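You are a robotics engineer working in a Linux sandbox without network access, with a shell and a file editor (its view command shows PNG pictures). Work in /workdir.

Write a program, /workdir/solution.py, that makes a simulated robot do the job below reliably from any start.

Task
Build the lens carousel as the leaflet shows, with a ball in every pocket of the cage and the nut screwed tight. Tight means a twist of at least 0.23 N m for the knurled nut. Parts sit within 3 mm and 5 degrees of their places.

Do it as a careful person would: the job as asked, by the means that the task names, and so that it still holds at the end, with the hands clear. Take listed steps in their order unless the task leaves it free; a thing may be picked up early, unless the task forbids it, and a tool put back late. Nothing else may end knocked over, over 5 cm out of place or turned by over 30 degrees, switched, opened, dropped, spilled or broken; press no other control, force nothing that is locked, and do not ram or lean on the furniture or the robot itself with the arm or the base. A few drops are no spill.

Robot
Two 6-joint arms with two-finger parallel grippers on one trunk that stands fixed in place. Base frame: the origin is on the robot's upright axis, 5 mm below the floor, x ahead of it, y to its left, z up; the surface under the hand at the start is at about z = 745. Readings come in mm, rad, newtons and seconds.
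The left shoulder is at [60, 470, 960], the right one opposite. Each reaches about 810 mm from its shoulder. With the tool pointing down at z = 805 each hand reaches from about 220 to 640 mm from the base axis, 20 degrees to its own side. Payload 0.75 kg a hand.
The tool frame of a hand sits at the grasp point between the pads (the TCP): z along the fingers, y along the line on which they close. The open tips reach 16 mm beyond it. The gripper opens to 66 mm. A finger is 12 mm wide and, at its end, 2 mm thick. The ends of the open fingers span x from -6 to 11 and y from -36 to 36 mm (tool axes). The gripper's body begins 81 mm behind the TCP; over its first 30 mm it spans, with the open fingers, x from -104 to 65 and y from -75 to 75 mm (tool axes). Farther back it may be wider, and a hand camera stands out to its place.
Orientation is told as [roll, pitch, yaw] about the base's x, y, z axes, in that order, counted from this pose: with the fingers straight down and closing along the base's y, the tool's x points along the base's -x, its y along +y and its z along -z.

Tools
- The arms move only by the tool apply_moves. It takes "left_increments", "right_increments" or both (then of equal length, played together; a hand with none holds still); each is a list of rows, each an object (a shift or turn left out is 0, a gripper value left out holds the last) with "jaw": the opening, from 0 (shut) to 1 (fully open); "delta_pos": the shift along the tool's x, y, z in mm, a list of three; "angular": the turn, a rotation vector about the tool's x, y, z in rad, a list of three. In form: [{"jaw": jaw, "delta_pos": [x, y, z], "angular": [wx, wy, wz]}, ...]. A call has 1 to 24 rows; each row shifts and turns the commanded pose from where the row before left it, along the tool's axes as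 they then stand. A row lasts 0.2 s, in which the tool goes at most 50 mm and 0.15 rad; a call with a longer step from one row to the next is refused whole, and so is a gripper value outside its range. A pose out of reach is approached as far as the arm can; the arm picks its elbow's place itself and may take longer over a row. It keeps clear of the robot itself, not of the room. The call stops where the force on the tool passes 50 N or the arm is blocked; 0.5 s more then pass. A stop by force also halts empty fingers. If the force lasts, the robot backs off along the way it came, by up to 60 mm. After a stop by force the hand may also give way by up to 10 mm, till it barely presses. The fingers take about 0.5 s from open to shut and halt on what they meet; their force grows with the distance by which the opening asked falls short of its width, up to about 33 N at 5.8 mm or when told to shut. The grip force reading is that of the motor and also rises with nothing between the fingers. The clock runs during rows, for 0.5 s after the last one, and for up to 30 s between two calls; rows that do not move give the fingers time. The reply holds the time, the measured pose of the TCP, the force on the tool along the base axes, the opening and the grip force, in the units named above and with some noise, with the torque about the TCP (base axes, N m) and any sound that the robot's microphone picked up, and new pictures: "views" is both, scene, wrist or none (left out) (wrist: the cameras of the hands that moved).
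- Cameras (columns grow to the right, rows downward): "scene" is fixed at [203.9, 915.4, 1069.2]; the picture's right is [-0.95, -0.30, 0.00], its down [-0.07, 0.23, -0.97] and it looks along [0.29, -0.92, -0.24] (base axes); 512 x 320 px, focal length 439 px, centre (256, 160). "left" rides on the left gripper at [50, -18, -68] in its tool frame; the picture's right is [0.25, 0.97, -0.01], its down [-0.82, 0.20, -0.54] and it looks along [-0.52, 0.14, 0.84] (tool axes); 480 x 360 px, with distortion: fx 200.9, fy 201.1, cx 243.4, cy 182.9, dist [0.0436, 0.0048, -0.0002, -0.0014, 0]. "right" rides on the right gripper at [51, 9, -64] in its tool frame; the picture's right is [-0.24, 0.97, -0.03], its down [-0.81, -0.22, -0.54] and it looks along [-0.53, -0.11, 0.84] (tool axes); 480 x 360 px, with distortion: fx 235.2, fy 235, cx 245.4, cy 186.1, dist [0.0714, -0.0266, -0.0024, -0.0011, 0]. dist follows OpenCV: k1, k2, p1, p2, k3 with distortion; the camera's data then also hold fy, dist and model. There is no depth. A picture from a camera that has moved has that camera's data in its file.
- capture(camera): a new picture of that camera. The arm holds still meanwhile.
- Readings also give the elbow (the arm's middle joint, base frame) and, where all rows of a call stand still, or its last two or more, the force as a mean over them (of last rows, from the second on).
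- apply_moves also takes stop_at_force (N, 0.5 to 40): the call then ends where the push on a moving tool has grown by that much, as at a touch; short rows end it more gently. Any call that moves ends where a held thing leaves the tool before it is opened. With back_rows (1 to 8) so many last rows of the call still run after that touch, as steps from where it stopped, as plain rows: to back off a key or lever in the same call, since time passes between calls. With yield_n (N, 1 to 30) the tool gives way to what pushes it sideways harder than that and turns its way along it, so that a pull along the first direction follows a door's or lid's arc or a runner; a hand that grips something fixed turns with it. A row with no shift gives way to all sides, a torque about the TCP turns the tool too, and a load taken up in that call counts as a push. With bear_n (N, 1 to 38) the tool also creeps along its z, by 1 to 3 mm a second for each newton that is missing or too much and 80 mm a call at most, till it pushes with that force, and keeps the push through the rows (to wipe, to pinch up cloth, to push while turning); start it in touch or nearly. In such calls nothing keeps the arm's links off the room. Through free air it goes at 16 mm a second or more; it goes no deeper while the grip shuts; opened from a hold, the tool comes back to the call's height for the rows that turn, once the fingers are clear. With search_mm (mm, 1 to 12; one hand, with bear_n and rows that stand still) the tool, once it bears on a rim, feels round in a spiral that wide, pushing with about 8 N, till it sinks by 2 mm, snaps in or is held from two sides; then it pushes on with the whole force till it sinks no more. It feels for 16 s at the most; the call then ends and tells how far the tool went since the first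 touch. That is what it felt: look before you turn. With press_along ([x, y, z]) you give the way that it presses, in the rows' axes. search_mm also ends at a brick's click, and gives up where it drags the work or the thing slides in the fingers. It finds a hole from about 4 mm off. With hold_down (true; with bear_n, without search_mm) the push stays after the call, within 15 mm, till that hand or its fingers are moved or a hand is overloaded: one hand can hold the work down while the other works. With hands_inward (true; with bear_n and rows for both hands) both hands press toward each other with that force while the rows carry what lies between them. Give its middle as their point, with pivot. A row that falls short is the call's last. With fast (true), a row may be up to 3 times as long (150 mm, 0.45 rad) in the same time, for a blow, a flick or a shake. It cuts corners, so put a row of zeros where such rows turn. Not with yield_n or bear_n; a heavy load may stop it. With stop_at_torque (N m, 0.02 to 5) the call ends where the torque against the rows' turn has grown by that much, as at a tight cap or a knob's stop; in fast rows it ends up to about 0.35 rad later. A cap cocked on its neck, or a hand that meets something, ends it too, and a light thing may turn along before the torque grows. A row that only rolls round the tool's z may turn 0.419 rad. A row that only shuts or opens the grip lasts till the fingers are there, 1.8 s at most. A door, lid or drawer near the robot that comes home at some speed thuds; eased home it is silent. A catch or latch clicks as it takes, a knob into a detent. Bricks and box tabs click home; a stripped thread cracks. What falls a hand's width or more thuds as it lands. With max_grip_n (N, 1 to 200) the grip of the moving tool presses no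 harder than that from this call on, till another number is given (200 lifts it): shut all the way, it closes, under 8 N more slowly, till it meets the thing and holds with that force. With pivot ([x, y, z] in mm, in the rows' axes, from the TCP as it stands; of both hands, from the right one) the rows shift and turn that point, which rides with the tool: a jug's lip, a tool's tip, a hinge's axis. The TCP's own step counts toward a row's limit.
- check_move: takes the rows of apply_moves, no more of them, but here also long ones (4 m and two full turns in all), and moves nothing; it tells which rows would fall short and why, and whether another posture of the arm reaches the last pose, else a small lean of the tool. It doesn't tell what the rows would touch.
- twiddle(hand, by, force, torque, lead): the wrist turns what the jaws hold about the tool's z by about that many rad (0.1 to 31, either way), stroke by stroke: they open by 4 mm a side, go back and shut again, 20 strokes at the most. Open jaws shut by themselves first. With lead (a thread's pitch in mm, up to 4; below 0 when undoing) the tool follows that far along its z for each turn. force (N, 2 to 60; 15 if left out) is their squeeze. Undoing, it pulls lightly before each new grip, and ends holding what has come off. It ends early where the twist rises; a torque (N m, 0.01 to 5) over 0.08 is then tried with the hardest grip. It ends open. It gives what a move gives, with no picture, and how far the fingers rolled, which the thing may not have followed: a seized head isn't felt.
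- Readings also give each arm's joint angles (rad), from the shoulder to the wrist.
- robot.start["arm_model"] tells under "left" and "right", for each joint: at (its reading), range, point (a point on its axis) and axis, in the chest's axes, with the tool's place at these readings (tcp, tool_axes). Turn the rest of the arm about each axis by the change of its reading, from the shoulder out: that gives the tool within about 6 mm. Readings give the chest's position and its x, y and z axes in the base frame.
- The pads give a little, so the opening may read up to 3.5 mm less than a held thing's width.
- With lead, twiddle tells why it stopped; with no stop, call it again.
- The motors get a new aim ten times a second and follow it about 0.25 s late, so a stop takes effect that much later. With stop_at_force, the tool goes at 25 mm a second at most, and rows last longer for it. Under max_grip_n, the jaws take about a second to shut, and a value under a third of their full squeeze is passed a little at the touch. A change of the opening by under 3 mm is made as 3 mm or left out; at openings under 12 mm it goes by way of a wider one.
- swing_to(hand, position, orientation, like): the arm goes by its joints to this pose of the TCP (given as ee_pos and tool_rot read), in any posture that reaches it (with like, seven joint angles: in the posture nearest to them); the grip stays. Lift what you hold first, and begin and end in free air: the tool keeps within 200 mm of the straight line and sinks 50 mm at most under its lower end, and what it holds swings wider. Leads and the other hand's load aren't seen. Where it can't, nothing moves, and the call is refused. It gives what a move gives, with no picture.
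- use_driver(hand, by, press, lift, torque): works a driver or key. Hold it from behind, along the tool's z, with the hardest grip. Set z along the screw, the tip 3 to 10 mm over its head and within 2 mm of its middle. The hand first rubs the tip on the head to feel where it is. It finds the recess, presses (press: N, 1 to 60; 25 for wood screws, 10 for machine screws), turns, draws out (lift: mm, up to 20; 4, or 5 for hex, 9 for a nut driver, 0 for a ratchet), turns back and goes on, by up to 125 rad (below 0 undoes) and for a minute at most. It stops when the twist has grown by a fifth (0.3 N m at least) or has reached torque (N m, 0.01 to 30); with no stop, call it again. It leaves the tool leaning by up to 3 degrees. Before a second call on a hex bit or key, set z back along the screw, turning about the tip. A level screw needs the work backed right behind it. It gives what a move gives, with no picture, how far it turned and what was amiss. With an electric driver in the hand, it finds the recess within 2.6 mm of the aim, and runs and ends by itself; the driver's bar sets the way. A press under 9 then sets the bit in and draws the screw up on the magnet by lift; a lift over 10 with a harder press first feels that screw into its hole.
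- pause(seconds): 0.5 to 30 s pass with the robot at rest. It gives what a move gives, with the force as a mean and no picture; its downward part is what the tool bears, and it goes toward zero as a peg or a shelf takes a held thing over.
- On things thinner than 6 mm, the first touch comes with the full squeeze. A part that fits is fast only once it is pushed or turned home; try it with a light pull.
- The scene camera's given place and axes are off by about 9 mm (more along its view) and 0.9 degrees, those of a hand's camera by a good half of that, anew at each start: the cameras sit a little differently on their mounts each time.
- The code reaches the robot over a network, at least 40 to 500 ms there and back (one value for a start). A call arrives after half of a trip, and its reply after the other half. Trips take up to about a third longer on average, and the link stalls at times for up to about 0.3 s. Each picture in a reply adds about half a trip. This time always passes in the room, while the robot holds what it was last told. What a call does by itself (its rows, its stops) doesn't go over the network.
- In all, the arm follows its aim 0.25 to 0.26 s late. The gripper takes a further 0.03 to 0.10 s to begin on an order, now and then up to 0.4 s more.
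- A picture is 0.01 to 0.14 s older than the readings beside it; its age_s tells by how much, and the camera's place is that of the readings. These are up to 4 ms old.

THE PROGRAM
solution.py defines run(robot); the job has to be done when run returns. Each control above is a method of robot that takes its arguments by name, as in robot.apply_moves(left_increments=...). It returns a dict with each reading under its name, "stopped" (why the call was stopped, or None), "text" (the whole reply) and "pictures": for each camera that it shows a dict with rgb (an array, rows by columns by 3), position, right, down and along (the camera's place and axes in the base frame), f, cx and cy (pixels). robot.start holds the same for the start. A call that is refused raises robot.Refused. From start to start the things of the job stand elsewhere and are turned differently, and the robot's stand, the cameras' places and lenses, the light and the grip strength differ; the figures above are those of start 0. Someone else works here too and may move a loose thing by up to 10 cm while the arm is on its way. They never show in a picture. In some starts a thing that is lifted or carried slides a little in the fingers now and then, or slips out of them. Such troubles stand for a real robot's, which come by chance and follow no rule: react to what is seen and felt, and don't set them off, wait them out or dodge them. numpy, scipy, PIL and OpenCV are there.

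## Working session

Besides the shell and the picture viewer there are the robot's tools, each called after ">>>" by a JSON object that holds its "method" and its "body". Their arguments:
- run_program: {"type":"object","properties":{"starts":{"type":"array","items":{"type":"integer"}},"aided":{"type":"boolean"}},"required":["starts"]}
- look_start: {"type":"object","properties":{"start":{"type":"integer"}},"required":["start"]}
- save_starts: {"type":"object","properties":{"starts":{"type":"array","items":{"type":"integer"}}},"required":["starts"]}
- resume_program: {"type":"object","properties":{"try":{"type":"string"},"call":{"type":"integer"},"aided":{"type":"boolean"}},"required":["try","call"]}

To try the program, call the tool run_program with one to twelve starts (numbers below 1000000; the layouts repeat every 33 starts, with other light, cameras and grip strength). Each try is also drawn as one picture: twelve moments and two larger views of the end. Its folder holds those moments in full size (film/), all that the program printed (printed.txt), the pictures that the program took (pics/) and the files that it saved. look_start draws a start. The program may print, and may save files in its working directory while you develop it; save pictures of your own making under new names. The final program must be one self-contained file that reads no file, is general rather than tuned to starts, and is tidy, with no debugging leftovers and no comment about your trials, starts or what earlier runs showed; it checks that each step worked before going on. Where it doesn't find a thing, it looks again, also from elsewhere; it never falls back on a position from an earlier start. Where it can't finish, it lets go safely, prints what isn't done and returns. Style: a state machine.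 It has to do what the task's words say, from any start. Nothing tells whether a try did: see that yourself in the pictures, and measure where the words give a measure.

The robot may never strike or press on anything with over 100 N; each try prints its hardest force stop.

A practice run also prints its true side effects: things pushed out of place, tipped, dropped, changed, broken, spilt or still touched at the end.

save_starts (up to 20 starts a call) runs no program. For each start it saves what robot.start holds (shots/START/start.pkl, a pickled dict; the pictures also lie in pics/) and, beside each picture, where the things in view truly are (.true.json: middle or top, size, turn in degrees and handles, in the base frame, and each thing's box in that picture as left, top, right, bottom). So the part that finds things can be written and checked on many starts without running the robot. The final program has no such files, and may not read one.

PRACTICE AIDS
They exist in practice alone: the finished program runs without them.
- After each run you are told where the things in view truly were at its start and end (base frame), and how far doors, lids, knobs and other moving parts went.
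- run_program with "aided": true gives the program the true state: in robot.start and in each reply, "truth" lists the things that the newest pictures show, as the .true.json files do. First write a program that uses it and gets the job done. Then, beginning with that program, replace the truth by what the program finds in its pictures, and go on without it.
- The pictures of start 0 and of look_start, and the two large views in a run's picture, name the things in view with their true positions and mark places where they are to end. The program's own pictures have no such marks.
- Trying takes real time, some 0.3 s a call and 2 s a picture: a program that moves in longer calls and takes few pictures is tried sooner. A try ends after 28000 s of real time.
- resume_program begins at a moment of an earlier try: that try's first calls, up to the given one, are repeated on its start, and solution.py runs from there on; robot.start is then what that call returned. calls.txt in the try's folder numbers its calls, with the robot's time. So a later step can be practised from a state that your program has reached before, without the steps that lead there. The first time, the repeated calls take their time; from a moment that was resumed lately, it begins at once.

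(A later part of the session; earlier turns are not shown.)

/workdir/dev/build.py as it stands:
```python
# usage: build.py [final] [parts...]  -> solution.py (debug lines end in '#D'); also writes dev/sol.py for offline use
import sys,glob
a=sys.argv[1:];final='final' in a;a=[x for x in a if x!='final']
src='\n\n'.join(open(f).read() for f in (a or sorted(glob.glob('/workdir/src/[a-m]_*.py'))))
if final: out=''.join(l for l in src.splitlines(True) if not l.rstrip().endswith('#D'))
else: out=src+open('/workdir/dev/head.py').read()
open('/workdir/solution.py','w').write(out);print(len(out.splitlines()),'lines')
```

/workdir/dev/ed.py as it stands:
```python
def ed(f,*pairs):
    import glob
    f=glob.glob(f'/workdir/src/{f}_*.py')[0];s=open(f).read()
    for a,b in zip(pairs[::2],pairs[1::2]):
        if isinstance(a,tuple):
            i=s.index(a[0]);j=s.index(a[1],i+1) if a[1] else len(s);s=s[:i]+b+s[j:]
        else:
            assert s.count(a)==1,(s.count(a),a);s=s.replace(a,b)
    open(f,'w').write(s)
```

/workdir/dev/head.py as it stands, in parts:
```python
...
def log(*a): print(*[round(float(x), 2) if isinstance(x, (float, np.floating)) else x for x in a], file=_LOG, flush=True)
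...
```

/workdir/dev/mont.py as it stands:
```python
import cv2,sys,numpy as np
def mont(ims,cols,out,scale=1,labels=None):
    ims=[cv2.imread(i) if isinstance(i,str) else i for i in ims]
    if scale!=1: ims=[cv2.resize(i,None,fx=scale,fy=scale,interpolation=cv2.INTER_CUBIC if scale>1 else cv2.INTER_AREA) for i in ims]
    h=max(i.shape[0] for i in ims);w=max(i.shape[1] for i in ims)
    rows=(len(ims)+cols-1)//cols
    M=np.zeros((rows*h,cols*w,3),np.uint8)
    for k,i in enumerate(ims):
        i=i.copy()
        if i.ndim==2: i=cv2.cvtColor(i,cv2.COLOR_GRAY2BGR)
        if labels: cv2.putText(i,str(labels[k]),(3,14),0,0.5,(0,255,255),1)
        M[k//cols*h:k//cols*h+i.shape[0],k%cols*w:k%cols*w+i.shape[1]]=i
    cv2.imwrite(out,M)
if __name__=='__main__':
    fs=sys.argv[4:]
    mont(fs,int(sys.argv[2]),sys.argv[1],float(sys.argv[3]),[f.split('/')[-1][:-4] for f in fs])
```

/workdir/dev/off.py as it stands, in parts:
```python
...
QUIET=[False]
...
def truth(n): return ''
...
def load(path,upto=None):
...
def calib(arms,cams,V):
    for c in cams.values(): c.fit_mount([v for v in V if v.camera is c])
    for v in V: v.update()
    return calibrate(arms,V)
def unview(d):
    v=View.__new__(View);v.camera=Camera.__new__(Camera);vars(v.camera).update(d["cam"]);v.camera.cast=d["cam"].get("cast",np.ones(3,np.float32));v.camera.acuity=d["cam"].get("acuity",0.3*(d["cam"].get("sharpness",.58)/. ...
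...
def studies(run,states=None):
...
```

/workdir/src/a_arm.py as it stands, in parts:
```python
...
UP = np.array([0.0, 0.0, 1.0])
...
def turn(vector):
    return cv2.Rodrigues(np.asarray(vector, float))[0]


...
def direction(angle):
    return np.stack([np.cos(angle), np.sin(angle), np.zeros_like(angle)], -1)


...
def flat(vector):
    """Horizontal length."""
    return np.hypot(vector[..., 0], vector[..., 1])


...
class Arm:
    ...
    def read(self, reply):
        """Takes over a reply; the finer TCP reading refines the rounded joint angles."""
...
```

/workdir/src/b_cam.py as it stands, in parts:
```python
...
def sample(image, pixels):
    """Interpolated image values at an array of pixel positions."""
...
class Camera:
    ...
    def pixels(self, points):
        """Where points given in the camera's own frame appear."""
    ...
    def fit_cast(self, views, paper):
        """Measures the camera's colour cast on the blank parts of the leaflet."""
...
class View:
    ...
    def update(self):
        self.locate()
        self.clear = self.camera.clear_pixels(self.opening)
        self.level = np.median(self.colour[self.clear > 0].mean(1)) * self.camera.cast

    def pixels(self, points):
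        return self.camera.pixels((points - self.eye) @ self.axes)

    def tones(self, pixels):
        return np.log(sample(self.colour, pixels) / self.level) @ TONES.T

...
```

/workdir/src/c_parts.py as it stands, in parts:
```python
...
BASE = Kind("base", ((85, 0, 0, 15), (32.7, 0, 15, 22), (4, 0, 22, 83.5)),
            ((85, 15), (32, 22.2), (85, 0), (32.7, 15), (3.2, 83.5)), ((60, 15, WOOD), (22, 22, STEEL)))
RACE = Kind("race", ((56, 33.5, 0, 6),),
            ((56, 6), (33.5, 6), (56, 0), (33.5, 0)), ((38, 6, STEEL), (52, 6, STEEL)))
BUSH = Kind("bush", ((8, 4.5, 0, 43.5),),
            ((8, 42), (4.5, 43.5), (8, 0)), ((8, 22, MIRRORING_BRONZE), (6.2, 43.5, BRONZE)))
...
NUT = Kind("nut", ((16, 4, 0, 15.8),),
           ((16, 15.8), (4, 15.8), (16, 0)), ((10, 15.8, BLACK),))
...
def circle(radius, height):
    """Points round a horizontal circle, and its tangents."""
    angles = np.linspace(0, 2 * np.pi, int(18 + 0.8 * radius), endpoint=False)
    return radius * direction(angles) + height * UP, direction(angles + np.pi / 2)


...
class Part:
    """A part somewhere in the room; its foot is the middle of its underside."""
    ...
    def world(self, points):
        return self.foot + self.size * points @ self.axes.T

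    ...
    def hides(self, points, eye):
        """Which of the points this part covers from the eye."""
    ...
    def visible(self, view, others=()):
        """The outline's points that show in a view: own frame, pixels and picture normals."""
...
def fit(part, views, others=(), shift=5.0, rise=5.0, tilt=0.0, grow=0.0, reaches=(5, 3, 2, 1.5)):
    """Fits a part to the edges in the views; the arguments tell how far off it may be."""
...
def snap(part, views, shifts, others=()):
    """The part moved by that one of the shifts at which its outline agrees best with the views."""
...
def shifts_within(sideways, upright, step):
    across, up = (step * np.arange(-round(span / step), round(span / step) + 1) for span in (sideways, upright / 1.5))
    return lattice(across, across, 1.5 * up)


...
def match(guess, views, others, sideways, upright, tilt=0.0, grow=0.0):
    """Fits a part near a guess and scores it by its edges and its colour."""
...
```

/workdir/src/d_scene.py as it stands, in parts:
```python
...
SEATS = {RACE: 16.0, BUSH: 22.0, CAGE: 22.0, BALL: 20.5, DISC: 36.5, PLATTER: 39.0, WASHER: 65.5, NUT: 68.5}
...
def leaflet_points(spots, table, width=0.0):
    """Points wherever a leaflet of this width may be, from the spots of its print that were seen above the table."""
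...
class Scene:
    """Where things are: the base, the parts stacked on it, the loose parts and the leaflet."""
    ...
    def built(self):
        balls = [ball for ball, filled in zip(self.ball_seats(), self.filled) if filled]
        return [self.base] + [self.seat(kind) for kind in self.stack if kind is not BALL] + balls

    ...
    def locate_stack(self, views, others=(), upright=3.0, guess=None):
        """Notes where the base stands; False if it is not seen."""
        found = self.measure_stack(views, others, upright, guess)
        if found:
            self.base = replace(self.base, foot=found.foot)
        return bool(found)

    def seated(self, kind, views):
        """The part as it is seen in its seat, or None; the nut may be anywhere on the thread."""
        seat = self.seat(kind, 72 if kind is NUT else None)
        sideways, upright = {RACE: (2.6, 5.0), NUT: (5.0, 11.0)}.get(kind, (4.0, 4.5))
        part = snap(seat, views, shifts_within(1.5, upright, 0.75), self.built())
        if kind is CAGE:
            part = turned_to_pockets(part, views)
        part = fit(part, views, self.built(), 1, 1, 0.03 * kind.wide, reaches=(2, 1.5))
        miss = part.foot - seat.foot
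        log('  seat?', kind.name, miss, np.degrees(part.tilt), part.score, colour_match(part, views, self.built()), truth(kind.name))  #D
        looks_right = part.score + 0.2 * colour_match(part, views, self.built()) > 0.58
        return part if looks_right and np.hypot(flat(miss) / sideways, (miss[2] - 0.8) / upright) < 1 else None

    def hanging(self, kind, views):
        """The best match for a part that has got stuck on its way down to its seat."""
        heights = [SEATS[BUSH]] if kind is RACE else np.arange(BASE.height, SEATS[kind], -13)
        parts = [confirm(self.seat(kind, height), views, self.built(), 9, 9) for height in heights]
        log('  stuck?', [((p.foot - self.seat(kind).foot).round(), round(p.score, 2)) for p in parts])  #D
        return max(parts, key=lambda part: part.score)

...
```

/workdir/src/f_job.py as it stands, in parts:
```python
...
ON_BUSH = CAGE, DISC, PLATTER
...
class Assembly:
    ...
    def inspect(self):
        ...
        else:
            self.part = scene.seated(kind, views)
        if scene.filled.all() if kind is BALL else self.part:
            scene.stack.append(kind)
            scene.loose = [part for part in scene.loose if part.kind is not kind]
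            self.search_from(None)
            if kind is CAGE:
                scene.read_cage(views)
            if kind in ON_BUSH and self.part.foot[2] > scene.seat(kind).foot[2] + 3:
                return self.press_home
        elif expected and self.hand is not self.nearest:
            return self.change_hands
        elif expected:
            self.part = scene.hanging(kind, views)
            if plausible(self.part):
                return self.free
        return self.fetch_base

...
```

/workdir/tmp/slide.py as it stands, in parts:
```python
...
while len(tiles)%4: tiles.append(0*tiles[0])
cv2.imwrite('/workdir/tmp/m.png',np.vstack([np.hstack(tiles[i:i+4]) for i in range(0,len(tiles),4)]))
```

>>> {"method": "resume_program", "body": {"try": "029_start105", "call": 170, "aided": true}}

```text
start 105: the program crashed; ended at 325 s after 0 calls; force stops 0; side effects: the hand isn't clear of table base; picture: runs/032_start105/film.png
truly, at the start (base frame, mm): spindle base middle [450.0, 158.0, 774.0], turned -90.0 degrees; grooved race middle [494.0, -42.0, 753.0], turned -95.0 degrees; bronze bush middle [309.0, -179.0, 764.0], turned 125.0 degrees; ball cage middle [539.0, -235.0, 749.0], turned -18.0 degrees; steel ball middle [317.0, 513.0, 750.0], turned 149.0 degrees; steel ball middle [347.0, 363.0, 750.0], turned -108.0 degrees; steel ball middle [311.0, 409.0, 750.0], turned 111.0 degrees; steel ball middle [329.0, 383.0, 750.0], turned -2.0 degrees; steel ball middle [338.0, 326.0, 750.0], turned -92.0 degrees; steel ball middle [370.0, 300.0, 750.0], turned -105.0 degrees; steel ball middle [494.0, 345.0, 750.0], turned -21.0 degrees; steel ball middle [453.0, 345.0, 750.0], turned -23.0 degrees; steel ball middle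 [580.0, 411.0, 742.0], turned 21.0 degrees; thrust disc middle [362.0, -35.0, 748.0], turned 62.0 degrees; acacia platter middle [443.0, 462.0, 755.0], turned -49.0 degrees; brass washer middle [385.0, -204.0, 751.0], turned -73.0 degrees
truly, at the end (base frame, mm): spindle base middle [365.0, 136.0, 774.0], turned -79.0 degrees; grooved race middle [361.0, 138.0, 757.0], turned -54.0 degrees; bronze bush middle [365.0, 136.0, 777.0], turned 179.0 degrees; ball cage middle [365.0, 135.0, 767.0], turned 33.0 degrees; steel ball middle [317.0, 513.0, 750.0], turned 149.0 degrees; steel ball middle [347.0, 363.0, 750.0], turned -108.0 degrees; steel ball middle [311.0, 409.0, 750.0], turned 111.0 degrees; steel ball middle [329.0, 383.0, 750.0], turned -2.0 degrees; steel ball middle [338.0, 326.0, 750.0], turned -92.0 degrees; steel ball middle [370.0, 300.0, 750.0], turned -105.0 degrees; steel ball middle [494.0, 345.0, 750.0], turned -21.0 degrees; steel ball middle [453.0, 345.0, 750.0], turned -23.0 degrees; steel ball middle [580.0, 411.0, 742.0], turned 21.0 degrees; thrust disc middle [362.0, -35.0, 748.0], turned 62.0 degrees; acacia platter middle [443.0, 462.0, 755.0], turned -49.0 degrees; brass washer middle [385.0, -204.0, 751.0], turned -73.0 degrees
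Traceback (most recent call last):
  File "solution.py", line 1939, in run
    try: _run(_Spy(robot))
         ~~~~^^^^^^^^^^^^^
  File "solution.py", line 1917, in run
    Assembly(robot).run()
    ~~~~~~~~^^^^^^^
  File "solution.py", line 1444, in __init__
    self.hands = [Hand(robot, "right"), Hand(robot, "left")]
                  ~~~~^^^^^^^^^^^^^^^^
  File "solution.py", line 1214, in __init__
    self.camera = Camera(self.arm)
                  ~~~~~~^^^^^^^^^^
  File "solution.py", line 366, in __init__
    picture = arm.robot.start["pictures"][arm.side]
              ~~~~~~~~~~~~~~~~~~~~~~~~~~~^^^^^^^^^^
KeyError: 'right'
```

>>> {"method": "resume_program", "body": {"try": "029_start81", "call": 144, "aided": true}}

```text
start 81: the program crashed; ended at 276 s after 0 calls; force stops 0; side effects: the hand isn't clear of table base; picture: runs/033_start81/film.png
truly, at the start (base frame, mm): spindle base middle [459.0, 95.0, 775.0], turned -81.0 degrees; grooved race middle [511.0, -96.0, 753.0], turned 67.0 degrees; bronze bush middle [425.0, -201.0, 764.0], turned 131.0 degrees; ball cage middle [508.0, -234.0, 748.0], turned 62.0 degrees; steel ball middle [336.0, 262.0, 750.0], turned -12.0 degrees; steel ball middle [365.0, 433.0, 750.0], turned 172.0 degrees; steel ball middle [331.0, 420.0, 750.0], turned 80.0 degrees; steel ball middle [478.0, 273.0, 750.0], turned 77.0 degrees; steel ball middle [339.0, 307.0, 754.0], turned -94.0 degrees; steel ball middle [569.0, 289.0, 750.0], turned -180.0 degrees; steel ball middle [585.0, 362.0, 750.0], turned 2.0 degrees; steel ball middle [486.0, 243.0, 750.0], turned -15.0 degrees; steel ball middle [594.0, 394.0, 750.0], turned 166.0 degrees; thrust disc middle [373.0, -87.0, 747.0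], turned -143.0 degrees; acacia platter middle [485.0, 398.0, 754.0], turned 53.0 degrees; brass washer middle [397.0, -267.0, 750.0], turned 95.0 degrees
truly, at the end (base frame, mm): spindle base middle [463.0, 96.0, 775.0], turned -81.0 degrees; grooved race middle [461.0, 98.0, 757.0], turned 128.0 degrees; bronze bush middle [463.0, 96.0, 778.0], turned 111.0 degrees; ball cage middle [464.0, 97.0, 767.0], turned 124.0 degrees; steel ball middle [336.0, 262.0, 750.0], turned -12.0 degrees; steel ball middle [365.0, 433.0, 750.0], turned 172.0 degrees; steel ball middle [331.0, 420.0, 750.0], turned 80.0 degrees; steel ball middle [478.0, 273.0, 750.0], turned 77.0 degrees; steel ball middle [339.0, 307.0, 754.0], turned -94.0 degrees; steel ball middle [569.0, 289.0, 750.0], turned -180.0 degrees; steel ball middle [585.0, 362.0, 750.0], turned 2.0 degrees; steel ball middle [486.0, 243.0, 750.0], turned -15.0 degrees; steel ball middle [594.0, 394.0, 750.0], turned 166.0 degrees; thrust disc middle [373.0, -88.0, 747.0], turned -144.0 degrees; acacia platter middle [485.0, 398.0, 754.0], turned 53.0 degrees; knurled nut middle [312.0, -275.0, 750.0], turned 3.0 degrees
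Traceback (most recent call last):
  File "solution.py", line 1939, in run
    try: _run(_Spy(robot))
         ~~~~^^^^^^^^^^^^^
  File "solution.py", line 1917, in run
    Assembly(robot).run()
    ~~~~~~~~^^^^^^^
  File "solution.py", line 1444, in __init__
    self.hands = [Hand(robot, "right"), Hand(robot, "left")]
                  ~~~~^^^^^^^^^^^^^^^^
  File "solution.py", line 1214, in __init__
    self.camera = Camera(self.arm)
                  ~~~~~~^^^^^^^^^^
  File "solution.py", line 366, in __init__
    picture = arm.robot.start["pictures"][arm.side]
              ~~~~~~~~~~~~~~~~~~~~~~~~~~~^^^^^^^^^^
KeyError: 'right'
```

```bash
cd /workdir && cat > tmp/rs.py <<'E'
import glob,re,sys
import numpy as np
for f in sorted(glob.glob('/workdir/runs/0[23]*_start*/log.txt')):
    if not '022'<=f.split('/')[-2]<'032': continue
    on=False
    for l in open(f):
        m=re.match(r'== (\w+) (\w+) (\S+)',l)
        if m: side=m[2][0]
        m=re.match(r'  stack .*\[\((.*)\)\]',l)
        if m: b=[float(x) for x in m[1].split(',')]
        m=re.match(r'  seat\? race \[(.*?)\] (\S+) (\S+) (\S+) \[\((.*)\)\]',l)
        if m:
            d=[float(x) for x in m[1].split()];t=[float(x) for x in m[5].split(',')]
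            off=np.hypot(t[0]-b[0],t[1]-b[1])
            if off<20: print('HANG' if t[3]>1 or off>2.5 else 'ok',f.split('/')[-2],side,f'flat {np.hypot(*d[:2]):.1f} z {d[2]} tilt {m[2]} sc {m[3]} crit {np.hypot(np.hypot(*d[:2])/2.6,(d[2]-.8)/5):.2f} | true off {off:.1f} dz {t[2]-b[2]} tilt {t[3]}')
E
python tmp/rs.py > tmp/rs.txt; grep HANG tmp/rs.txt; grep -c ^ok tmp/rs.txt; for k in 5 7 9; do grep ^ok tmp/rs.txt | sort -g -k$k | tail -4; echo; done
```

```text
HANG 022_start51 r flat 1.5 z -0.3 tilt 0.69 sc 0.17 crit 0.61 | true off 14.6 dz 24.0 tilt 5.0
HANG 022_start51 l flat 2.5 z 4.6 tilt 1.2 sc 0.23 crit 1.22 | true off 14.6 dz 24.0 tilt 5.0
HANG 022_start51 l flat 2.3 z 4.6 tilt 1.36 sc 0.25 crit 1.16 | true off 14.6 dz 24.0 tilt 5.0
HANG 022_start51 l flat 2.5 z 4.5 tilt 1.27 sc 0.25 crit 1.23 | true off 14.6 dz 24.0 tilt 5.0
HANG 022_start51 l flat 2.3 z 4.5 tilt 1.2 sc 0.24 crit 1.17 | true off 14.6 dz 24.0 tilt 5.0
HANG 022_start51 l flat 2.3 z 4.8 tilt 1.38 sc 0.24 crit 1.18 | true off 14.6 dz 24.0 tilt 5.0
HANG 022_start51 l flat 2.0 z -3.5 tilt 0.63 sc 0.19 crit 1.16 | true off 15.8 dz 24.0 tilt 5.0
HANG 027_start64 l flat 2.6 z 4.6 tilt 2.18 sc 0.68 crit 1.26 | true off 3.2 dz 23.0 tilt 4.0
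HANG 027_start87 r flat 2.4 z 3.7 tilt 2.68 sc 0.79 crit 1.09 | true off 3.2 dz 22.0 tilt 4.0
HANG 027_start87 l flat 2.1 z 4.5 tilt 2.76 sc 0.87 crit 1.08 | true off 3.2 dz 22.0 tilt 4.0
HANG 028_start73 l flat 1.9 z 5.3 tilt 0.46 sc 0.46 crit 1.16 | true off 5.1 dz 25.0 tilt 5.0
HANG 028_start74 l flat 2.4 z 4.5 tilt 1.36 sc 0.46 crit 1.18 | true off 5.4 dz 24.0 tilt 5.0
HANG 028_start84 r flat 2.3 z -3.7 tilt 1.39 sc 0.59 crit 1.27 | true off 4.5 dz 24.0 tilt 5.0
HANG 028_start84 l flat 3.3 z 4.8 tilt 0.79 sc 0.63 crit 1.51 | true off 4.5 dz 24.0 tilt 5.0
HANG 029_start105 r flat 1.9 z -3.4 tilt 0.69 sc 0.45 crit 1.12 | true off 4.5 dz 23.0 tilt 5.0
HANG 029_start105 l flat 0.9 z 1.0 tilt 1.58 sc 0.54 crit 0.35 | true off 4.5 dz 23.0 tilt 5.0
HANG 029_start81 r flat 2.1 z -0.5 tilt 1.37 sc 0.52 crit 0.83 | true off 3.6 dz 25.0 tilt 4.0
HANG 030_start95 r flat 2.9 z 5.5 tilt 2.5 sc 0.84 crit 1.47 | true off 3.6 dz 25.0 tilt 4.0
HANG 030_start95 l flat 2.4 z 4.8 tilt 1.93 sc 0.69 crit 1.22 | true off 3.6 dz 25.0 tilt 4.0
HANG 031_start74 l flat 2.3 z 4.3 tilt 1.09 sc 0.48 crit 1.12 | true off 5.8 dz 24.0 tilt 5.0
HANG 031_start81 r flat 2.3 z 4.4 tilt 2.5 sc 0.69 crit 1.14 | true off 3.2 dz 25.0 tilt 4.0
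HANG 031_start81 l flat 2.3 z 4.0 tilt 2.84 sc 0.86 crit 1.09 | true off 3.2 dz 25.0 tilt 4.0
71
ok 027_start84 r flat 1.7 z 3.4 tilt 1.49 sc 0.72 crit 0.84 | true off 1.4 dz 16.0 tilt 0.0
ok 022_start47 r flat 1.9 z 2.7 tilt 1.73 sc 0.74 crit 0.83 | true off 1.0 dz 18.0 tilt 0.0
ok 027_start82 r flat 2.0 z -0.9 tilt 1.9 sc 0.73 crit 0.83 | true off 1.4 dz 17.0 tilt 0.0
ok 031_start85 r flat 2.3 z -1.8 tilt 1.6 sc 0.71 crit 1.03 | true off 1.0 dz 18.0 tilt 0.0

ok 030_start81 r flat 1.2 z 2.8 tilt 0.64 sc 0.8 crit 0.61 | true off 1.0 dz 18.0 tilt 0.0
ok 022_start47 r flat 1.1 z 3.0 tilt 1.56 sc 0.71 crit 0.62 | true off 1.0 dz 18.0 tilt 0.0
ok 027_start84 r flat 1.7 z 3.4 tilt 1.49 sc 0.72 crit 0.84 | true off 1.4 dz 16.0 tilt 0.0
ok 030_start105 r flat 1.6 z 3.8 tilt 2.12 sc 0.8 crit 0.85 | true off 0.0 dz 16.0 tilt 0.0

ok 022_start51 l flat 0.8 z -1.0 tilt 1.97 sc 0.74 crit 0.46 | true off 1.0 dz 16.0 tilt 0.0
ok 028_start82 r flat 1.2 z -1.8 tilt 2.11 sc 0.73 crit 0.69 | true off 1.4 dz 17.0 tilt 0.0
ok 030_start105 r flat 1.6 z 3.8 tilt 2.12 sc 0.8 crit 0.85 | true off 0.0 dz 16.0 tilt 0.0
ok 030_start89 r flat 0.6 z 2.7 tilt 2.27 sc 0.81 crit 0.44 | true off 1.0 dz 16.0 tilt 0.0
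```

```bash
cd /workdir && ls runs/0[23]*/log.pkl | cut -d/ -f2 | cut -c1-3 | uniq -c | tr '\n' ' '; df -h . | tail -1; cat > dev/dumprace.py <<'E'
# views of each race inspection with the truth -> tmp/race.pkl
exec(open('/workdir/dev/off.py').read())
import re,os
QUIET[0]=True
out=[]
runs=[f.split('/')[-2] for f in sorted(glob.glob('/workdir/runs/0*/log.pkl'))]
runs=[r for r in runs if r[:3] in('027','028','029','030','031')][int(sys.argv[1])::2]
for run in runs:
    ev=[]
    for l in open(f'/workdir/runs/{run}/log.txt'):
        m=re.match(r'== (\w+) (\w+) (\S+) \S+ (\d+)',l)
        if m: side,call=m[2],int(m[4])
        m=re.match(r'  base \[.*?\] (\S+)',l)
        if m: size=float(m[1])/170
        m=re.match(r'  stack \[(.*?)\].*\[\((.*)\)\]',l)
        if m: foot=np.array(m[1].split(),float);b=np.array(m[2].split(','),float)
        m=re.match(r'  seat\? race \[(.*?)\] (\S+) (\S+) (\S+) \[\((.*)\)\]',l)
        if m:
            t=np.array(m[5].split(','),float)
            if flat(t-b)<20: ev.append((side,call,foot,t-b))
    if not ev: continue
    arms,cams,V,T=load(run,70);spots=calib(arms,cams,[v for v in V if v.call>0][:18])
    for c in cams.values(): c.fit_cast([v for v in V if v.call>0][:18],leaflet_points(spots,744))
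    for side,call,foot,d in ev:
        W=[v for v in V if v.call>=call and v.camera is cams[side]][:2]
        for v in W: v.update()
        tr={t['name'].split()[-1]:t for t in W[-1].truth}
        out.append(dict(run=run,side=side,foot=foot,size=size,d=d,race=tr['race'],base=tr['base'],views=[dict(cam={k:x for k,x in vars(v.camera).items() if k!='arm'},**{k:x for k,x in vars(v).items() if k not in('camera','colour')}) for v in W]))
pickle.dump(out,open(f'/workdir/tmp/race{sys.argv[1]}.pkl','wb'));print(len(out))
E
export OMP_NUM_THREADS=1; python dev/dumprace.py 0 & python dev/dumprace.py 1; wait
```

```text
      6 020       7 021      10 022      11 023      10 024      10 027      10 028      10 029      10 030       6 031       1 032       1 033 /dev/vda        252G   21G   61G  25% /
34
26
```

```bash
cd /workdir && cat > tmp/r1.py <<'E'
exec(open('/workdir/dev/off.py').read())
QUIET[0]=True
D=pickle.load(open('/workdir/tmp/race0.pkl','rb'))+pickle.load(open('/workdir/tmp/race1.pkl','rb'))
for d in D:
    d['V']=[unview(v) for v in d['views']];d['hang']=d['race']['tilt']>1.5
    s=Scene.__new__(Scene);s.base=Part(BASE,d['foot'],d['size']);s.size=d['size'];s.stack=[];s.loose=[];s.filled=np.zeros(9,bool);s.cage_axes=np.eye(3);d['s']=s
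    s.locate_stack(d['V'])
D.sort(key=lambda d:not d['hang'])
E
cat > tmp/r2.py <<'E'
exec(open('/workdir/tmp/r1.py').read())
print(D[0]['race'],D[-1]['race'],D[-1]['base'])
tiles=[]
for d in [d for d in D if d['run'] in('029_start105','029_start81','028_start73','030_start105','031_start85','027_start84','028_start82')][:8]:
    for v in d['V']:
        seat=d['s'].seat(RACE);c=v.pixels(seat.foot);k=400/(2.6*56*v.camera.focus[0]/np.linalg.norm(v.eye-seat.foot))
        M=np.array([[k,0,200-k*c[0]],[0,k,190-k*c[1]]]);img=cv2.warpAffine(v.rgb[...,::-1].copy(),M,(400,380),flags=cv2.INTER_CUBIC)
        for p in seat.visible(v,[d['s'].base])[1][::2]: cv2.circle(img,tuple((M@np.r_[p,1]).round().astype(int).tolist()),1,(0,0,255),-1)
        cv2.putText(img,f"{d['run']} {d['side'][0]} {'HANG' if d['hang'] else 'ok'}",(4,16),0,.55,(0,255,255),2);tiles.append(img)
cv2.imwrite('/workdir/tmp/m.png',np.vstack([np.hstack(tiles[i:i+4]) for i in range(0,16,4)]))
E
python tmp/r2.py
```

```text
{'name': 'grooved race', 'centre': [436.0, 133.0, 772.0], 'size': [107.0, 106.0, 6.0], 'yaw': -58.0, 'tilt': 4, 'foot_top_z': [763.0, 780.0]} {'name': 'grooved race', 'centre': [404.0, -32.0, 765.0], 'size': [106.0, 105.0, 6.0], 'yaw': 78.0, 'tilt': 0, 'foot_top_z': [762.0, 768.0]} {'name': 'spindle base', 'centre': [403.0, -32.0, 786.0], 'size': [161.0, 161.0, 79.0], 'yaw': -112.0, 'tilt': 0, 'foot_top_z': [746.0, 825.0]}
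```

View /workdir/tmp/m.png

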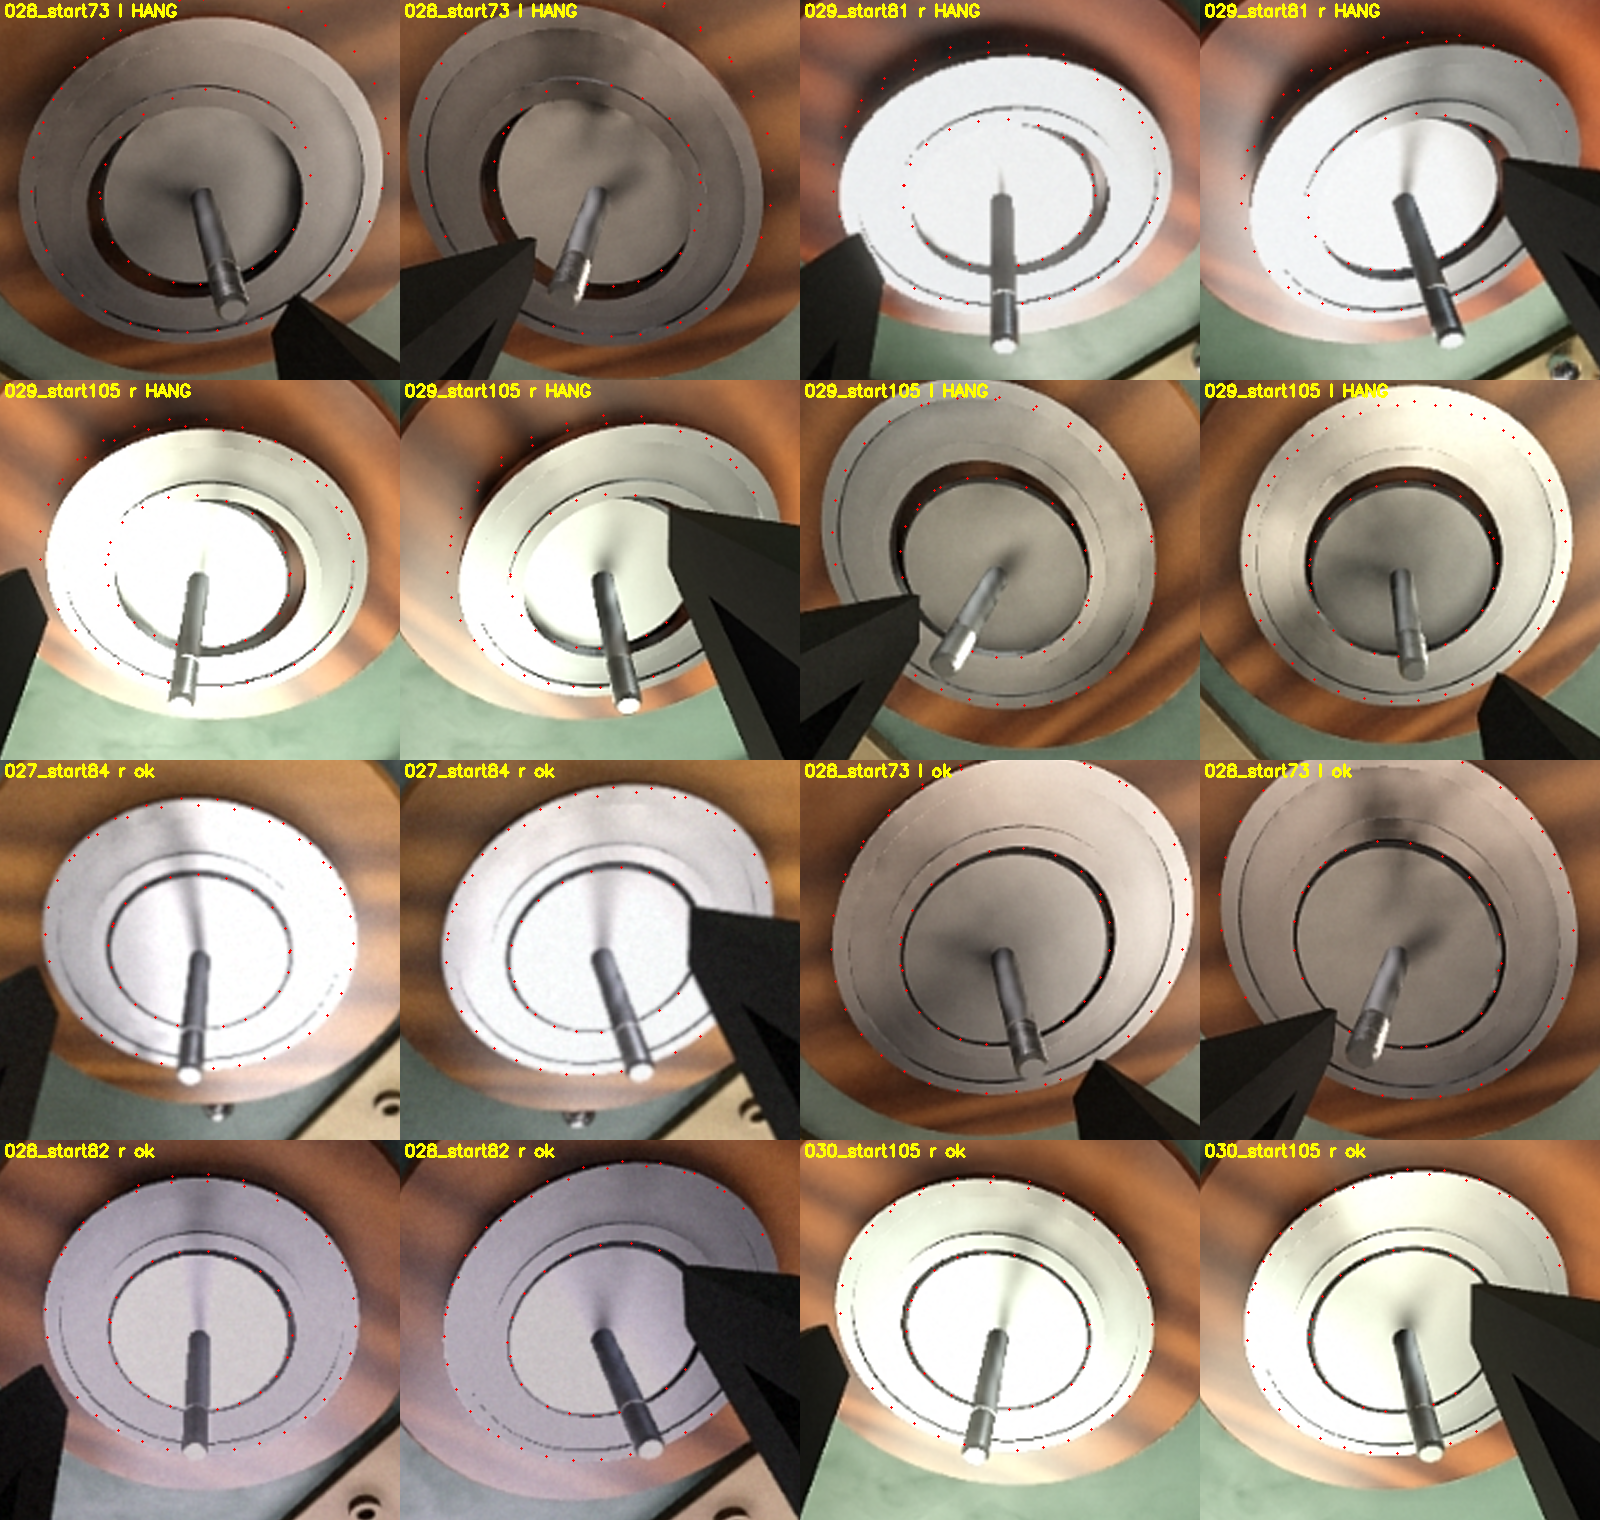

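```bash
cd /workdir && cat > tmp/r3.py <<'E'
exec(open('/workdir/tmp/r1.py').read())
rows=[]
for d in D:
    s,V=d['s'],d['V'];seat=s.seat(RACE)
    a=fit(snap(seat,V,shifts_within(0.75,1.2,0.75),s.built()),V,s.built(),0.3,0.3,reaches=(2,1.5))
    best=[]
    for ang in np.arange(8)*np.pi/4:
        o=direction(ang);g=replace(seat,foot=seat.foot+4*o+4.5*UP,axes=turn(0.075*np.cross(UP,o)))
        best.append(fit(snap(g,V,shifts_within(1.5,1.2,0.75),s.built()),V,s.built(),1,0.5,0.01,reaches=(3,2,1.5)))
    h=max(best,key=lambda p:p.score);c=s.hanging(RACE,V)
    rows.append((d['hang'],a.score,h.score,f"{d['run']} {d['side'][0]} tight {a.score:.2f} {a.foot-seat.foot} | hang {h.score:.2f} {h.foot-seat.foot} {np.degrees(h.tilt):.1f} | free {c.score:.2f} {c.foot-seat.foot} {np.degrees(c.tilt):.1f} | true {d['d'][:2]}"))
for r in rows:
    if r[0]: print('H',r[3])
ok=[r for r in rows if not r[0]]
for r in sorted(ok,key=lambda r:r[1])[:5]+sorted(ok,key=lambda r:r[1]-r[2])[:6]: print('o',r[3])
E
python tmp/r3.py
```

```text
H 027_start64 l tight 0.41 [0.6 0.1 1. ] | hang 0.79 [ 3.1 -1.6  4.1] 3.8 | free 0.77 [ 2.8 -1.5  5. ] 4.0 | true [ 3. -1.]
H 028_start73 l tight 0.37 [ 0.7 -0.6 -0.1] | hang 0.76 [ 0.7 -4.5  5.7] 4.2 | free 0.76 [ 0.7 -4.5  5.7] 4.0 | true [ 1. -5.]
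H 029_start81 r tight 0.50 [ 0.8  0.5 -0.2] | hang 0.67 [-2.4  2.3  4.7] 4.2 | free 0.67 [-2.4  2.2  4.9] 3.9 | true [-2.  3.]
H 027_start87 r tight 0.50 [-0.   0.6 -1.4] | hang 0.79 [0.8 2.1 4.2] 3.8 | free 0.79 [1.  2.1 3.9] 3.1 | true [1. 3.]
H 027_start87 l tight 0.58 [-0.1 -0.1 -1.4] | hang 0.88 [1.  2.1 4.3] 4.1 | free 0.88 [1.  2.1 4.3] 4.0 | true [1. 3.]
H 028_start74 l tight 0.40 [ 0.8 -0.8  1.1] | hang 0.76 [ 5.3 -1.9  5.2] 4.1 | free 0.76 [ 5.3 -2.   4.9] 3.7 | true [ 5. -2.]
H 028_start84 r tight 0.48 [ 0.7 -0.7 -1.1] | hang 0.84 [-4.2 -2.4  5.6] 4.9 | free 0.84 [-4.1 -2.3  5.3] 5.5 | true [-4. -2.]
H 028_start84 l tight 0.54 [-0.7 -0.8 -1.3] | hang 0.82 [-4.  -2.2  5.1] 4.1 | free 0.82 [-4.1 -2.3  5. ] 4.2 | true [-4. -2.]
H 029_start105 r tight 0.46 [-0.8  0.6 -0.1] | hang 0.70 [-3.9  2.2  4.8] 4.3 | free 0.69 [-4.1  1.9  5.4] 4.3 | true [-4.  2.]
H 029_start105 l tight 0.51 [ 0.3  0.9 -0. ] | hang 0.87 [-4.   2.3  5.2] 4.8 | free 0.87 [-4.1  2.3  5.3] 5.2 | true [-4.  2.]
H 030_start95 r tight 0.59 [ 0.5  0.  -1.4] | hang 0.86 [ 2.7 -1.7  5.9] 3.8 | free 0.85 [ 2.7 -1.8  5.7] 3.6 | true [ 3. -2.]
H 030_start95 l tight 0.40 [0.6 1.1 0.9] | hang 0.78 [ 3.  -1.4  5.1] 3.6 | free 0.77 [ 2.9 -1.4  5.4] 3.6 | true [ 3. -2.]
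H 031_start74 l tight 0.37 [-0.  -0.8  1.1] | hang 0.74 [ 4.3 -2.7  5.6] 4.4 | free 0.73 [ 4.1 -2.7  5.8] 4.6 | true [ 5. -3.]
H 031_start81 r tight 0.47 [-0.9  0.5 -0.3] | hang 0.73 [1.3 2.1 4.7] 3.8 | free 0.72 [1.1 2.3 4.7] 3.5 | true [1. 3.]
H 031_start81 l tight 0.62 [ 0.6  0.7 -1.3] | hang 0.85 [1.3 2.4 4.2] 4.0 | free 0.86 [1.3 2.4 4.1] 3.8 | true [1. 3.]
o 031_start85 r tight 0.56 [-1.  -1.2 -1.3] | hang 0.64 [-2.  -1.7  3.2] 3.7 | free 0.58 [-2.7 -2.1  3.5] 5.4 | true [-1.  0.]
o 027_start82 r tight 0.62 [-1.  -0.8 -1.1] | hang 0.68 [-1.3 -1.   3. ] 3.7 | free 0.65 [-1.9 -0.9  2.6] 4.8 | true [-1.  1.]
o 027_start90 r tight 0.63 [-1.1 -0.9 -1.3] | hang 0.68 [-1.8 -1.5  3.3] 3.7 | free 0.64 [-1.8 -1.4  4.4] 1.9 | true [-1.  0.]
o 027_start84 r tight 0.65 [-1.1 -1.  -1.2] | hang 0.77 [-1.4 -1.3  2.9] 3.7 | free 0.77 [-1.4 -1.3  1.8] 1.6 | true [-1. -1.]
o 028_start82 r tight 0.68 [-0.7 -0.4 -0.9] | hang 0.67 [-1.5 -0.9  4.3] 4.0 | free 0.62 [-1.4 -0.3  1.4] 5.5 | true [-1.  1.]
o 027_start84 r tight 0.65 [-1.1 -1.  -1.2] | hang 0.77 [-1.4 -1.3  2.9] 3.7 | free 0.77 [-1.4 -1.3  1.8] 1.6 | true [-1. -1.]
o 030_start105 r tight 0.72 [0.3 0.1 1.2] | hang 0.80 [-1.3 -1.7  3.9] 3.8 | free 0.82 [-0.4 -1.6  3.1] 1.0 | true [0. 0.]
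o 029_start86 r tight 0.73 [-0.6  0.7  1.2] | hang 0.81 [-1.6 -0.7  3.1] 3.2 | free 0.86 [-1.8 -1.4  3.3] 0.3 | true [1. 1.]
o 031_start85 r tight 0.56 [-1.  -1.2 -1.3] | hang 0.64 [-2.  -1.7  3.2] 3.7 | free 0.58 [-2.7 -2.1  3.5] 5.4 | true [-1.  0.]
o 027_start82 r tight 0.62 [-1.  -0.8 -1.1] | hang 0.68 [-1.3 -1.   3. ] 3.7 | free 0.65 [-1.9 -0.9  2.6] 4.8 | true [-1.  1.]
o 027_start90 r tight 0.63 [-1.1 -0.9 -1.3] | hang 0.68 [-1.8 -1.5  3.3] 3.7 | free 0.64 [-1.8 -1.4  4.4] 1.9 | true [-1.  0.]
```

```bash
cd /workdir && cat > tmp/r4.py <<'E'
exec(open('/workdir/tmp/r1.py').read())
def seam(s,views,thr,w):
    points,_=circle(33.1,22);shares=[]
    for view in views:
        rings=s.base.world(points+np.array([-w,-1,-.5,0,.5,1,w])[:,None,None]*direction(np.arctan2(points[:,1],points[:,0])))
        pixels=view.pixels(rings);b=view.tones(pixels)[...,0]
        shown=(sample(view.clear,pixels)>0).all(0)&~s.base.hides(rings[3]+UP,view.eye)
        shares+=list((b[[0,-1]].min(0)-b[1:-1].min(0))[shown]>thr)
    return np.mean(shares)
for thr in (.08,.15,.25):
  for w in (2.5,3.2):
    r=[(d['hang'],round(seam(d['s'],d['V'],thr,w),2),d['run'][1:3]+'/'+d['run'][9:]+d['side'][0]) for d in D]
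    print(thr,w,'H',[(float(x[1]),x[2]) for x in sorted(r)[::-1] if x[0]][:4],'ok',[(float(x[1]),x[2]) for x in sorted(r) if not x[0]][:4])
E
python tmp/r4.py
```

```text
0.08 2.5 H [(0.58, '31/81l'), (0.55, '29/105l'), (0.54, '28/84r'), (0.51, '27/87l')] ok [(0.74, '28/76r'), (0.79, '31/85r'), (0.81, '27/65r'), (0.92, '31/81l')]
0.08 3.2 H [(0.69, '27/87l'), (0.64, '27/87r'), (0.63, '31/81l'), (0.61, '29/105l')] ok [(0.8, '28/76r'), (0.82, '27/65r'), (0.82, '31/85r'), (0.92, '31/81l')]
0.15 2.5 H [(0.49, '28/84r'), (0.46, '31/81l'), (0.46, '27/87l'), (0.44, '29/105l')] ok [(0.58, '28/76r'), (0.62, '27/65r'), (0.67, '31/85r'), (0.71, '29/99r')]
0.15 3.2 H [(0.65, '27/87l'), (0.6, '31/81l'), (0.55, '28/84r'), (0.51, '29/105l')] ok [(0.62, '27/65r'), (0.64, '28/76r'), (0.67, '31/85r'), (0.77, '29/99r')]
0.25 2.5 H [(0.36, '28/84r'), (0.35, '29/105l'), (0.28, '31/81l'), (0.28, '27/87l')] ok [(0.32, '28/76r'), (0.48, '29/99r'), (0.49, '27/90r'), (0.5, '27/65r')]
0.25 3.2 H [(0.58, '27/87l'), (0.56, '31/81l'), (0.5, '28/84r'), (0.42, '29/105l')] ok [(0.44, '28/76r'), (0.49, '27/65r'), (0.51, '29/99r'), (0.55, '27/90r')]
```

```bash
cd /workdir && sed -i 's/for thr in (.08,.15,.25)/for thr in (.03,.05,.07)/; s/for w in (2.5,3.2)/for w in (2.0,2.4)/' tmp/r4.py && python tmp/r4.py; cat > tmp/t1.py <<'E'
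import pickle,re
for run in ('029_start81','029_start105'):
    L=pickle.load(open(f'/workdir/runs/{run}/log.pkl','rb'));last=None
    st=[(int(l.split()[-1]),' '.join(l.split()[1:4])) for l in open(f'/workdir/runs/{run}/log.txt') if l.startswith('==')]
    for i,(n,k,o) in enumerate(L):
        for t in o.get('truth') or []:
            if t['name'].endswith('race') and i>85 and t['tilt']!=last: last=t['tilt'];print(run,i,t['centre'],last,[s for c,s in st if c<=i][-2:])
E
python tmp/t1.py
```

```text
0.03 2.0 H [(0.55, '29/105l'), (0.55, '28/84r'), (0.46, '27/87l'), (0.44, '27/64l')] ok [(0.9, '28/76r'), (0.91, '27/65r'), (0.94, '31/81l'), (0.94, '31/85l')]
0.03 2.4 H [(0.59, '31/81l'), (0.59, '29/105l'), (0.57, '28/84r'), (0.53, '30/95l')] ok [(0.91, '28/76r'), (0.92, '27/65r'), (0.94, '31/81l'), (0.94, '31/85l')]
0.05 2.0 H [(0.5, '28/84r'), (0.49, '29/105l'), (0.42, '27/64l'), (0.41, '30/95l')] ok [(0.77, '28/76r'), (0.82, '31/85r'), (0.85, '27/65r'), (0.92, '31/81l')]
0.05 2.4 H [(0.57, '31/81l'), (0.55, '29/105l'), (0.55, '28/84r'), (0.51, '27/87l')] ok [(0.83, '28/76r'), (0.88, '27/65r'), (0.88, '31/85r'), (0.92, '31/81l')]
0.07 2.0 H [(0.49, '28/84r'), (0.45, '29/105l'), (0.38, '27/87l'), (0.38, '27/64l')] ok [(0.65, '28/76r'), (0.75, '31/85r'), (0.78, '27/65r'), (0.9, '29/99r')]
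0.07 2.4 H [(0.55, '31/81l'), (0.53, '28/84r'), (0.52, '29/105l'), (0.48, '27/87l')] ok [(0.74, '28/76r'), (0.81, '31/85r'), (0.82, '27/65r'), (0.92, '31/81l')]
029_start81 86 [460.0, 97.0, 757.0] 4 ['choose right bush', 'take right bush']
029_start81 142 [461.0, 98.0, 758.0] 1 ['take right cage', 'thread_on right cage']
029_start81 143 [461.0, 98.0, 757.0] 4 ['take right cage', 'thread_on right cage']
029_start81 173 [461.0, 98.0, 758.0] 1 ['take left ball', 'drop_in left ball']
029_start81 174 [461.0, 98.0, 759.0] 0 ['take left ball', 'drop_in left ball']
029_start81 175 [461.0, 98.0, 757.0] 4 ['take left ball', 'drop_in left ball']
029_start81 199 [461.0, 98.0, 758.0] 1 ['take left ball', 'drop_in left ball']
029_start81 200 [461.0, 98.0, 759.0] 0 ['take left ball', 'drop_in left ball']
029_start81 202 [461.0, 98.0, 758.0] 1 ['take left ball', 'drop_in left ball']
029_start81 204 [461.0, 98.0, 757.0] 4 ['take left ball', 'drop_in left ball']
029_start81 230 [461.0, 98.0, 758.0] 3 ['take left ball', 'drop_in left ball']
029_start81 231 [461.0, 98.0, 757.0] 4 ['take left ball', 'drop_in left ball']
029_start81 262 [463.0, 95.0, 753.0] 0 ['take left ball', 'drop_in left ball']
029_start105 86 [362.0, 136.0, 757.0] 3 ['take right race', 'thread_on right race']
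029_start105 88 [362.0, 136.0, 756.0] 4 ['take right race', 'thread_on right race']
029_start105 91 [361.0, 138.0, 757.0] 5 ['take right race', 'thread_on right race']
029_start105 167 [361.0, 138.0, 759.0] 1 ['take right cage', 'thread_on right cage']
029_start105 169 [361.0, 138.0, 757.0] 5 ['take right cage', 'thread_on right cage']
029_start105 524 [361.0, 138.0, 759.0] 0 ['take left ball', 'drop_in left ball']
029_start105 529 [361.0, 138.0, 757.0] 5 ['take left ball', 'drop_in left ball']
029_start105 552 [361.0, 138.0, 759.0] 0 ['take left ball', 'drop_in left ball']
029_start105 554 [361.0, 138.0, 761.0] 3 ['take left ball', 'drop_in left ball']
029_start105 555 [361.0, 138.0, 759.0] 0 ['take left ball', 'drop_in left ball']
029_start105 557 [361.0, 138.0, 757.0] 5 ['take left ball', 'drop_in left ball']
029_start105 567 [361.0, 138.0, 759.0] 0 ['inspect left ball', 'feel_pocket left ball']
029_start105 568 [361.0, 138.0, 759.0] 1 ['inspect left ball', 'feel_pocket left ball']
029_start105 570 [361.0, 138.0, 759.0] 0 ['inspect left ball', 'feel_pocket left ball']
029_start105 573 [361.0, 138.0, 757.0] 5 ['inspect left ball', 'feel_pocket left ball']
029_start105 595 [361.0, 138.0, 759.0] 0 ['take left ball', 'drop_in left ball']
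029_start105 597 [361.0, 138.0, 761.0] 3 ['take left ball', 'drop_in left ball']
029_start105 598 [361.0, 138.0, 759.0] 0 ['take left ball', 'drop_in left ball']
029_start105 600 [361.0, 138.0, 757.0] 5 ['take left ball', 'drop_in left ball']
029_start105 610 [361.0, 138.0, 760.0] 1 ['inspect left ball', 'feel_pocket left ball']
029_start105 613 [361.0, 138.0, 759.0] 0 ['inspect left ball', 'feel_pocket left ball']
029_start105 616 [361.0, 138.0, 757.0] 5 ['inspect left ball', 'feel_pocket left ball']
029_start105 636 [361.0, 138.0, 759.0] 1 ['take left ball', 'drop_in left ball']
029_start105 637 [361.0, 138.0, 759.0] 0 ['take left ball', 'drop_in left ball']
029_start105 638 [361.0, 138.0, 760.0] 1 ['take left ball', 'drop_in left ball']
029_start105 641 [361.0, 138.0, 757.0] 5 ['take left ball', 'drop_in left ball']
029_start105 668 [361.0, 137.0, 757.0] 4 ['take left ball', 'drop_in left ball']
029_start105 692 [362.0, 137.0, 758.0] 5 ['take left ball', 'drop_in left ball']
029_start105 694 [366.0, 135.0, 753.0] 0 ['take left ball', 'drop_in left ball']
```

```bash
cd /workdir && cat > tmp/e.py <<'E'
exec(open('/workdir/dev/ed.py').read())
ed('d','''        sideways, upright = {RACE: (2.6, 5.0), NUT: (5.0, 11.0)}.get(kind, (4.0, 4.5))
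''','''        sideways, upright = (5.0, 11.0) if kind is NUT else (4.0, 4.5)
''','''        seat = self.seat(kind, 72 if kind is NUT else None)
''','''        if kind is RACE and self.seam(views) < 0.72:
            return None
        seat = self.seat(kind, 72 if kind is NUT else None)
''','''    def seated(self, kind, views):
''','''    def seam(self, views):
        """The share of the boss's rim along which the thin, dark gap to a seated race shows."""
        radii = 33.1 + np.array([-2, -1, -0.5, 0, 0.5, 1, 2])[:, None, None]
        rings = self.base.world(radii * direction(np.arange(44) * np.pi / 22) + SEATS[BUSH] * UP)
        dark = []
        for view in views:
            pixels = view.pixels(rings)
            brightness = view.tones(pixels)[..., 0]
            shown = sample(view.clear, pixels).all(0) & ~self.base.hides(rings[3] + UP, view.eye)
            dark += list((brightness[[0, -1]].min(0) - brightness[1:-1].min(0))[shown] > 0.03)
        log('  seam', np.mean(dark or 0), truth('race'))  #D
        return np.mean(dark or 0)

    def seated(self, kind, views):
''')
ed('f','''            if kind in ON_BUSH and self.part.foot[2] > scene.seat(kind).foot[2] + 3:
                return self.press_home
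''','')
E
python tmp/e.py; python dev/build.py final && python dev/lint.py; cat > tmp/r5.py <<'E'
exec(open('/workdir/tmp/r1.py').read())
print([(d['run'],d['hang']) for d in D if bool(d['s'].seated(RACE,d['V']))==d['hang']],len(D))
v=[]
for run in ('029_start101','029_start99','028_start84','028_start75'):
    try:
        for st in studies(run,['inspect']):
            if not st.scene.stack and any(p.kind is RACE for p in st.scene.loose): st.scene.locate_stack(st.views);v.append(round(float(st.scene.seam(st.views)),2))
    except FileNotFoundError: pass
print(v)
E
python tmp/r5.py; cat > tmp/ss.py <<'E'
import glob,re,sys,collections
import numpy as np
S=collections.defaultdict(list)
for f in sorted(glob.glob('/workdir/runs/0[23]*_start*/log.txt')):
    if not '027'<=f.split('/')[-2]<'031': continue
    for l in open(f):
        m=re.match(r'  stack .*\[\((.*)\)\]',l)
        if m: b=[float(x) for x in m[1].split(',')]
        m=re.match(r'  seat\? (\w+) \[(.*?)\] (\S+) (\S+) (\S+) \[(.*)\]',l)
        if m and m[1]!='race':
            d=[float(x) for x in m[2].split()];t=eval(m[6] or '(0,0,0,0)');on=np.hypot(t[0]-b[0],t[1]-b[1])<8
            S[m[1],bool(on)].append((np.hypot(*d[:2]),d[2],float(m[4])+.2*float(m[5]),t[3]))
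np.set_printoptions(precision=2,suppress=True)
for k,v in sorted(S.items()): print(k,len(v),np.min(v,0),np.max(v,0))
E
python tmp/ss.py
```

```text
1901 lines
undefined set()
[] 60
[]
('bush', False) 4 [ 0.72 -0.9   0.02  0.  ] [1.06 0.3  0.06 0.  ]
('bush', True) 39 [ 0.1  -2.6   0.65  0.  ] [2.56 2.9  1.05 1.  ]
('cage', True) 42 [ 0.  -4.   0.5  0. ] [2.44 5.6  1.06 5.  ]
('disc', False) 3 [ 2.47 -5.5   0.65  0.  ] [ 2.9  -5.    0.85  0.  ]
('disc', True) 38 [ 0.28 -0.7   0.77  0.  ] [1.7  1.3  1.01 0.  ]
('nut', False) 74 [  0.1  -11.5    0.12   0.  ] [ 2.13  7.6   0.99 14.  ]
('nut', True) 39 [ 0.1  -5.4   0.67  0.  ] [2.14 6.6  0.97 0.  ]
('platter', False) 4 [ 1.22 -3.4   0.21  0.  ] [ 2.28 -2.6   0.31  5.  ]
('platter', True) 38 [ 0.14 -2.3   0.9   0.  ] [1.97 1.3  1.06 0.  ]
('washer', False) 1 [2.28 4.3  0.29 0.  ] [2.28 4.3  0.29 0.  ]
('washer', True) 39 [ 0.3  -0.7   0.47  0.  ] [1.8  2.8  1.01 0.  ]
```

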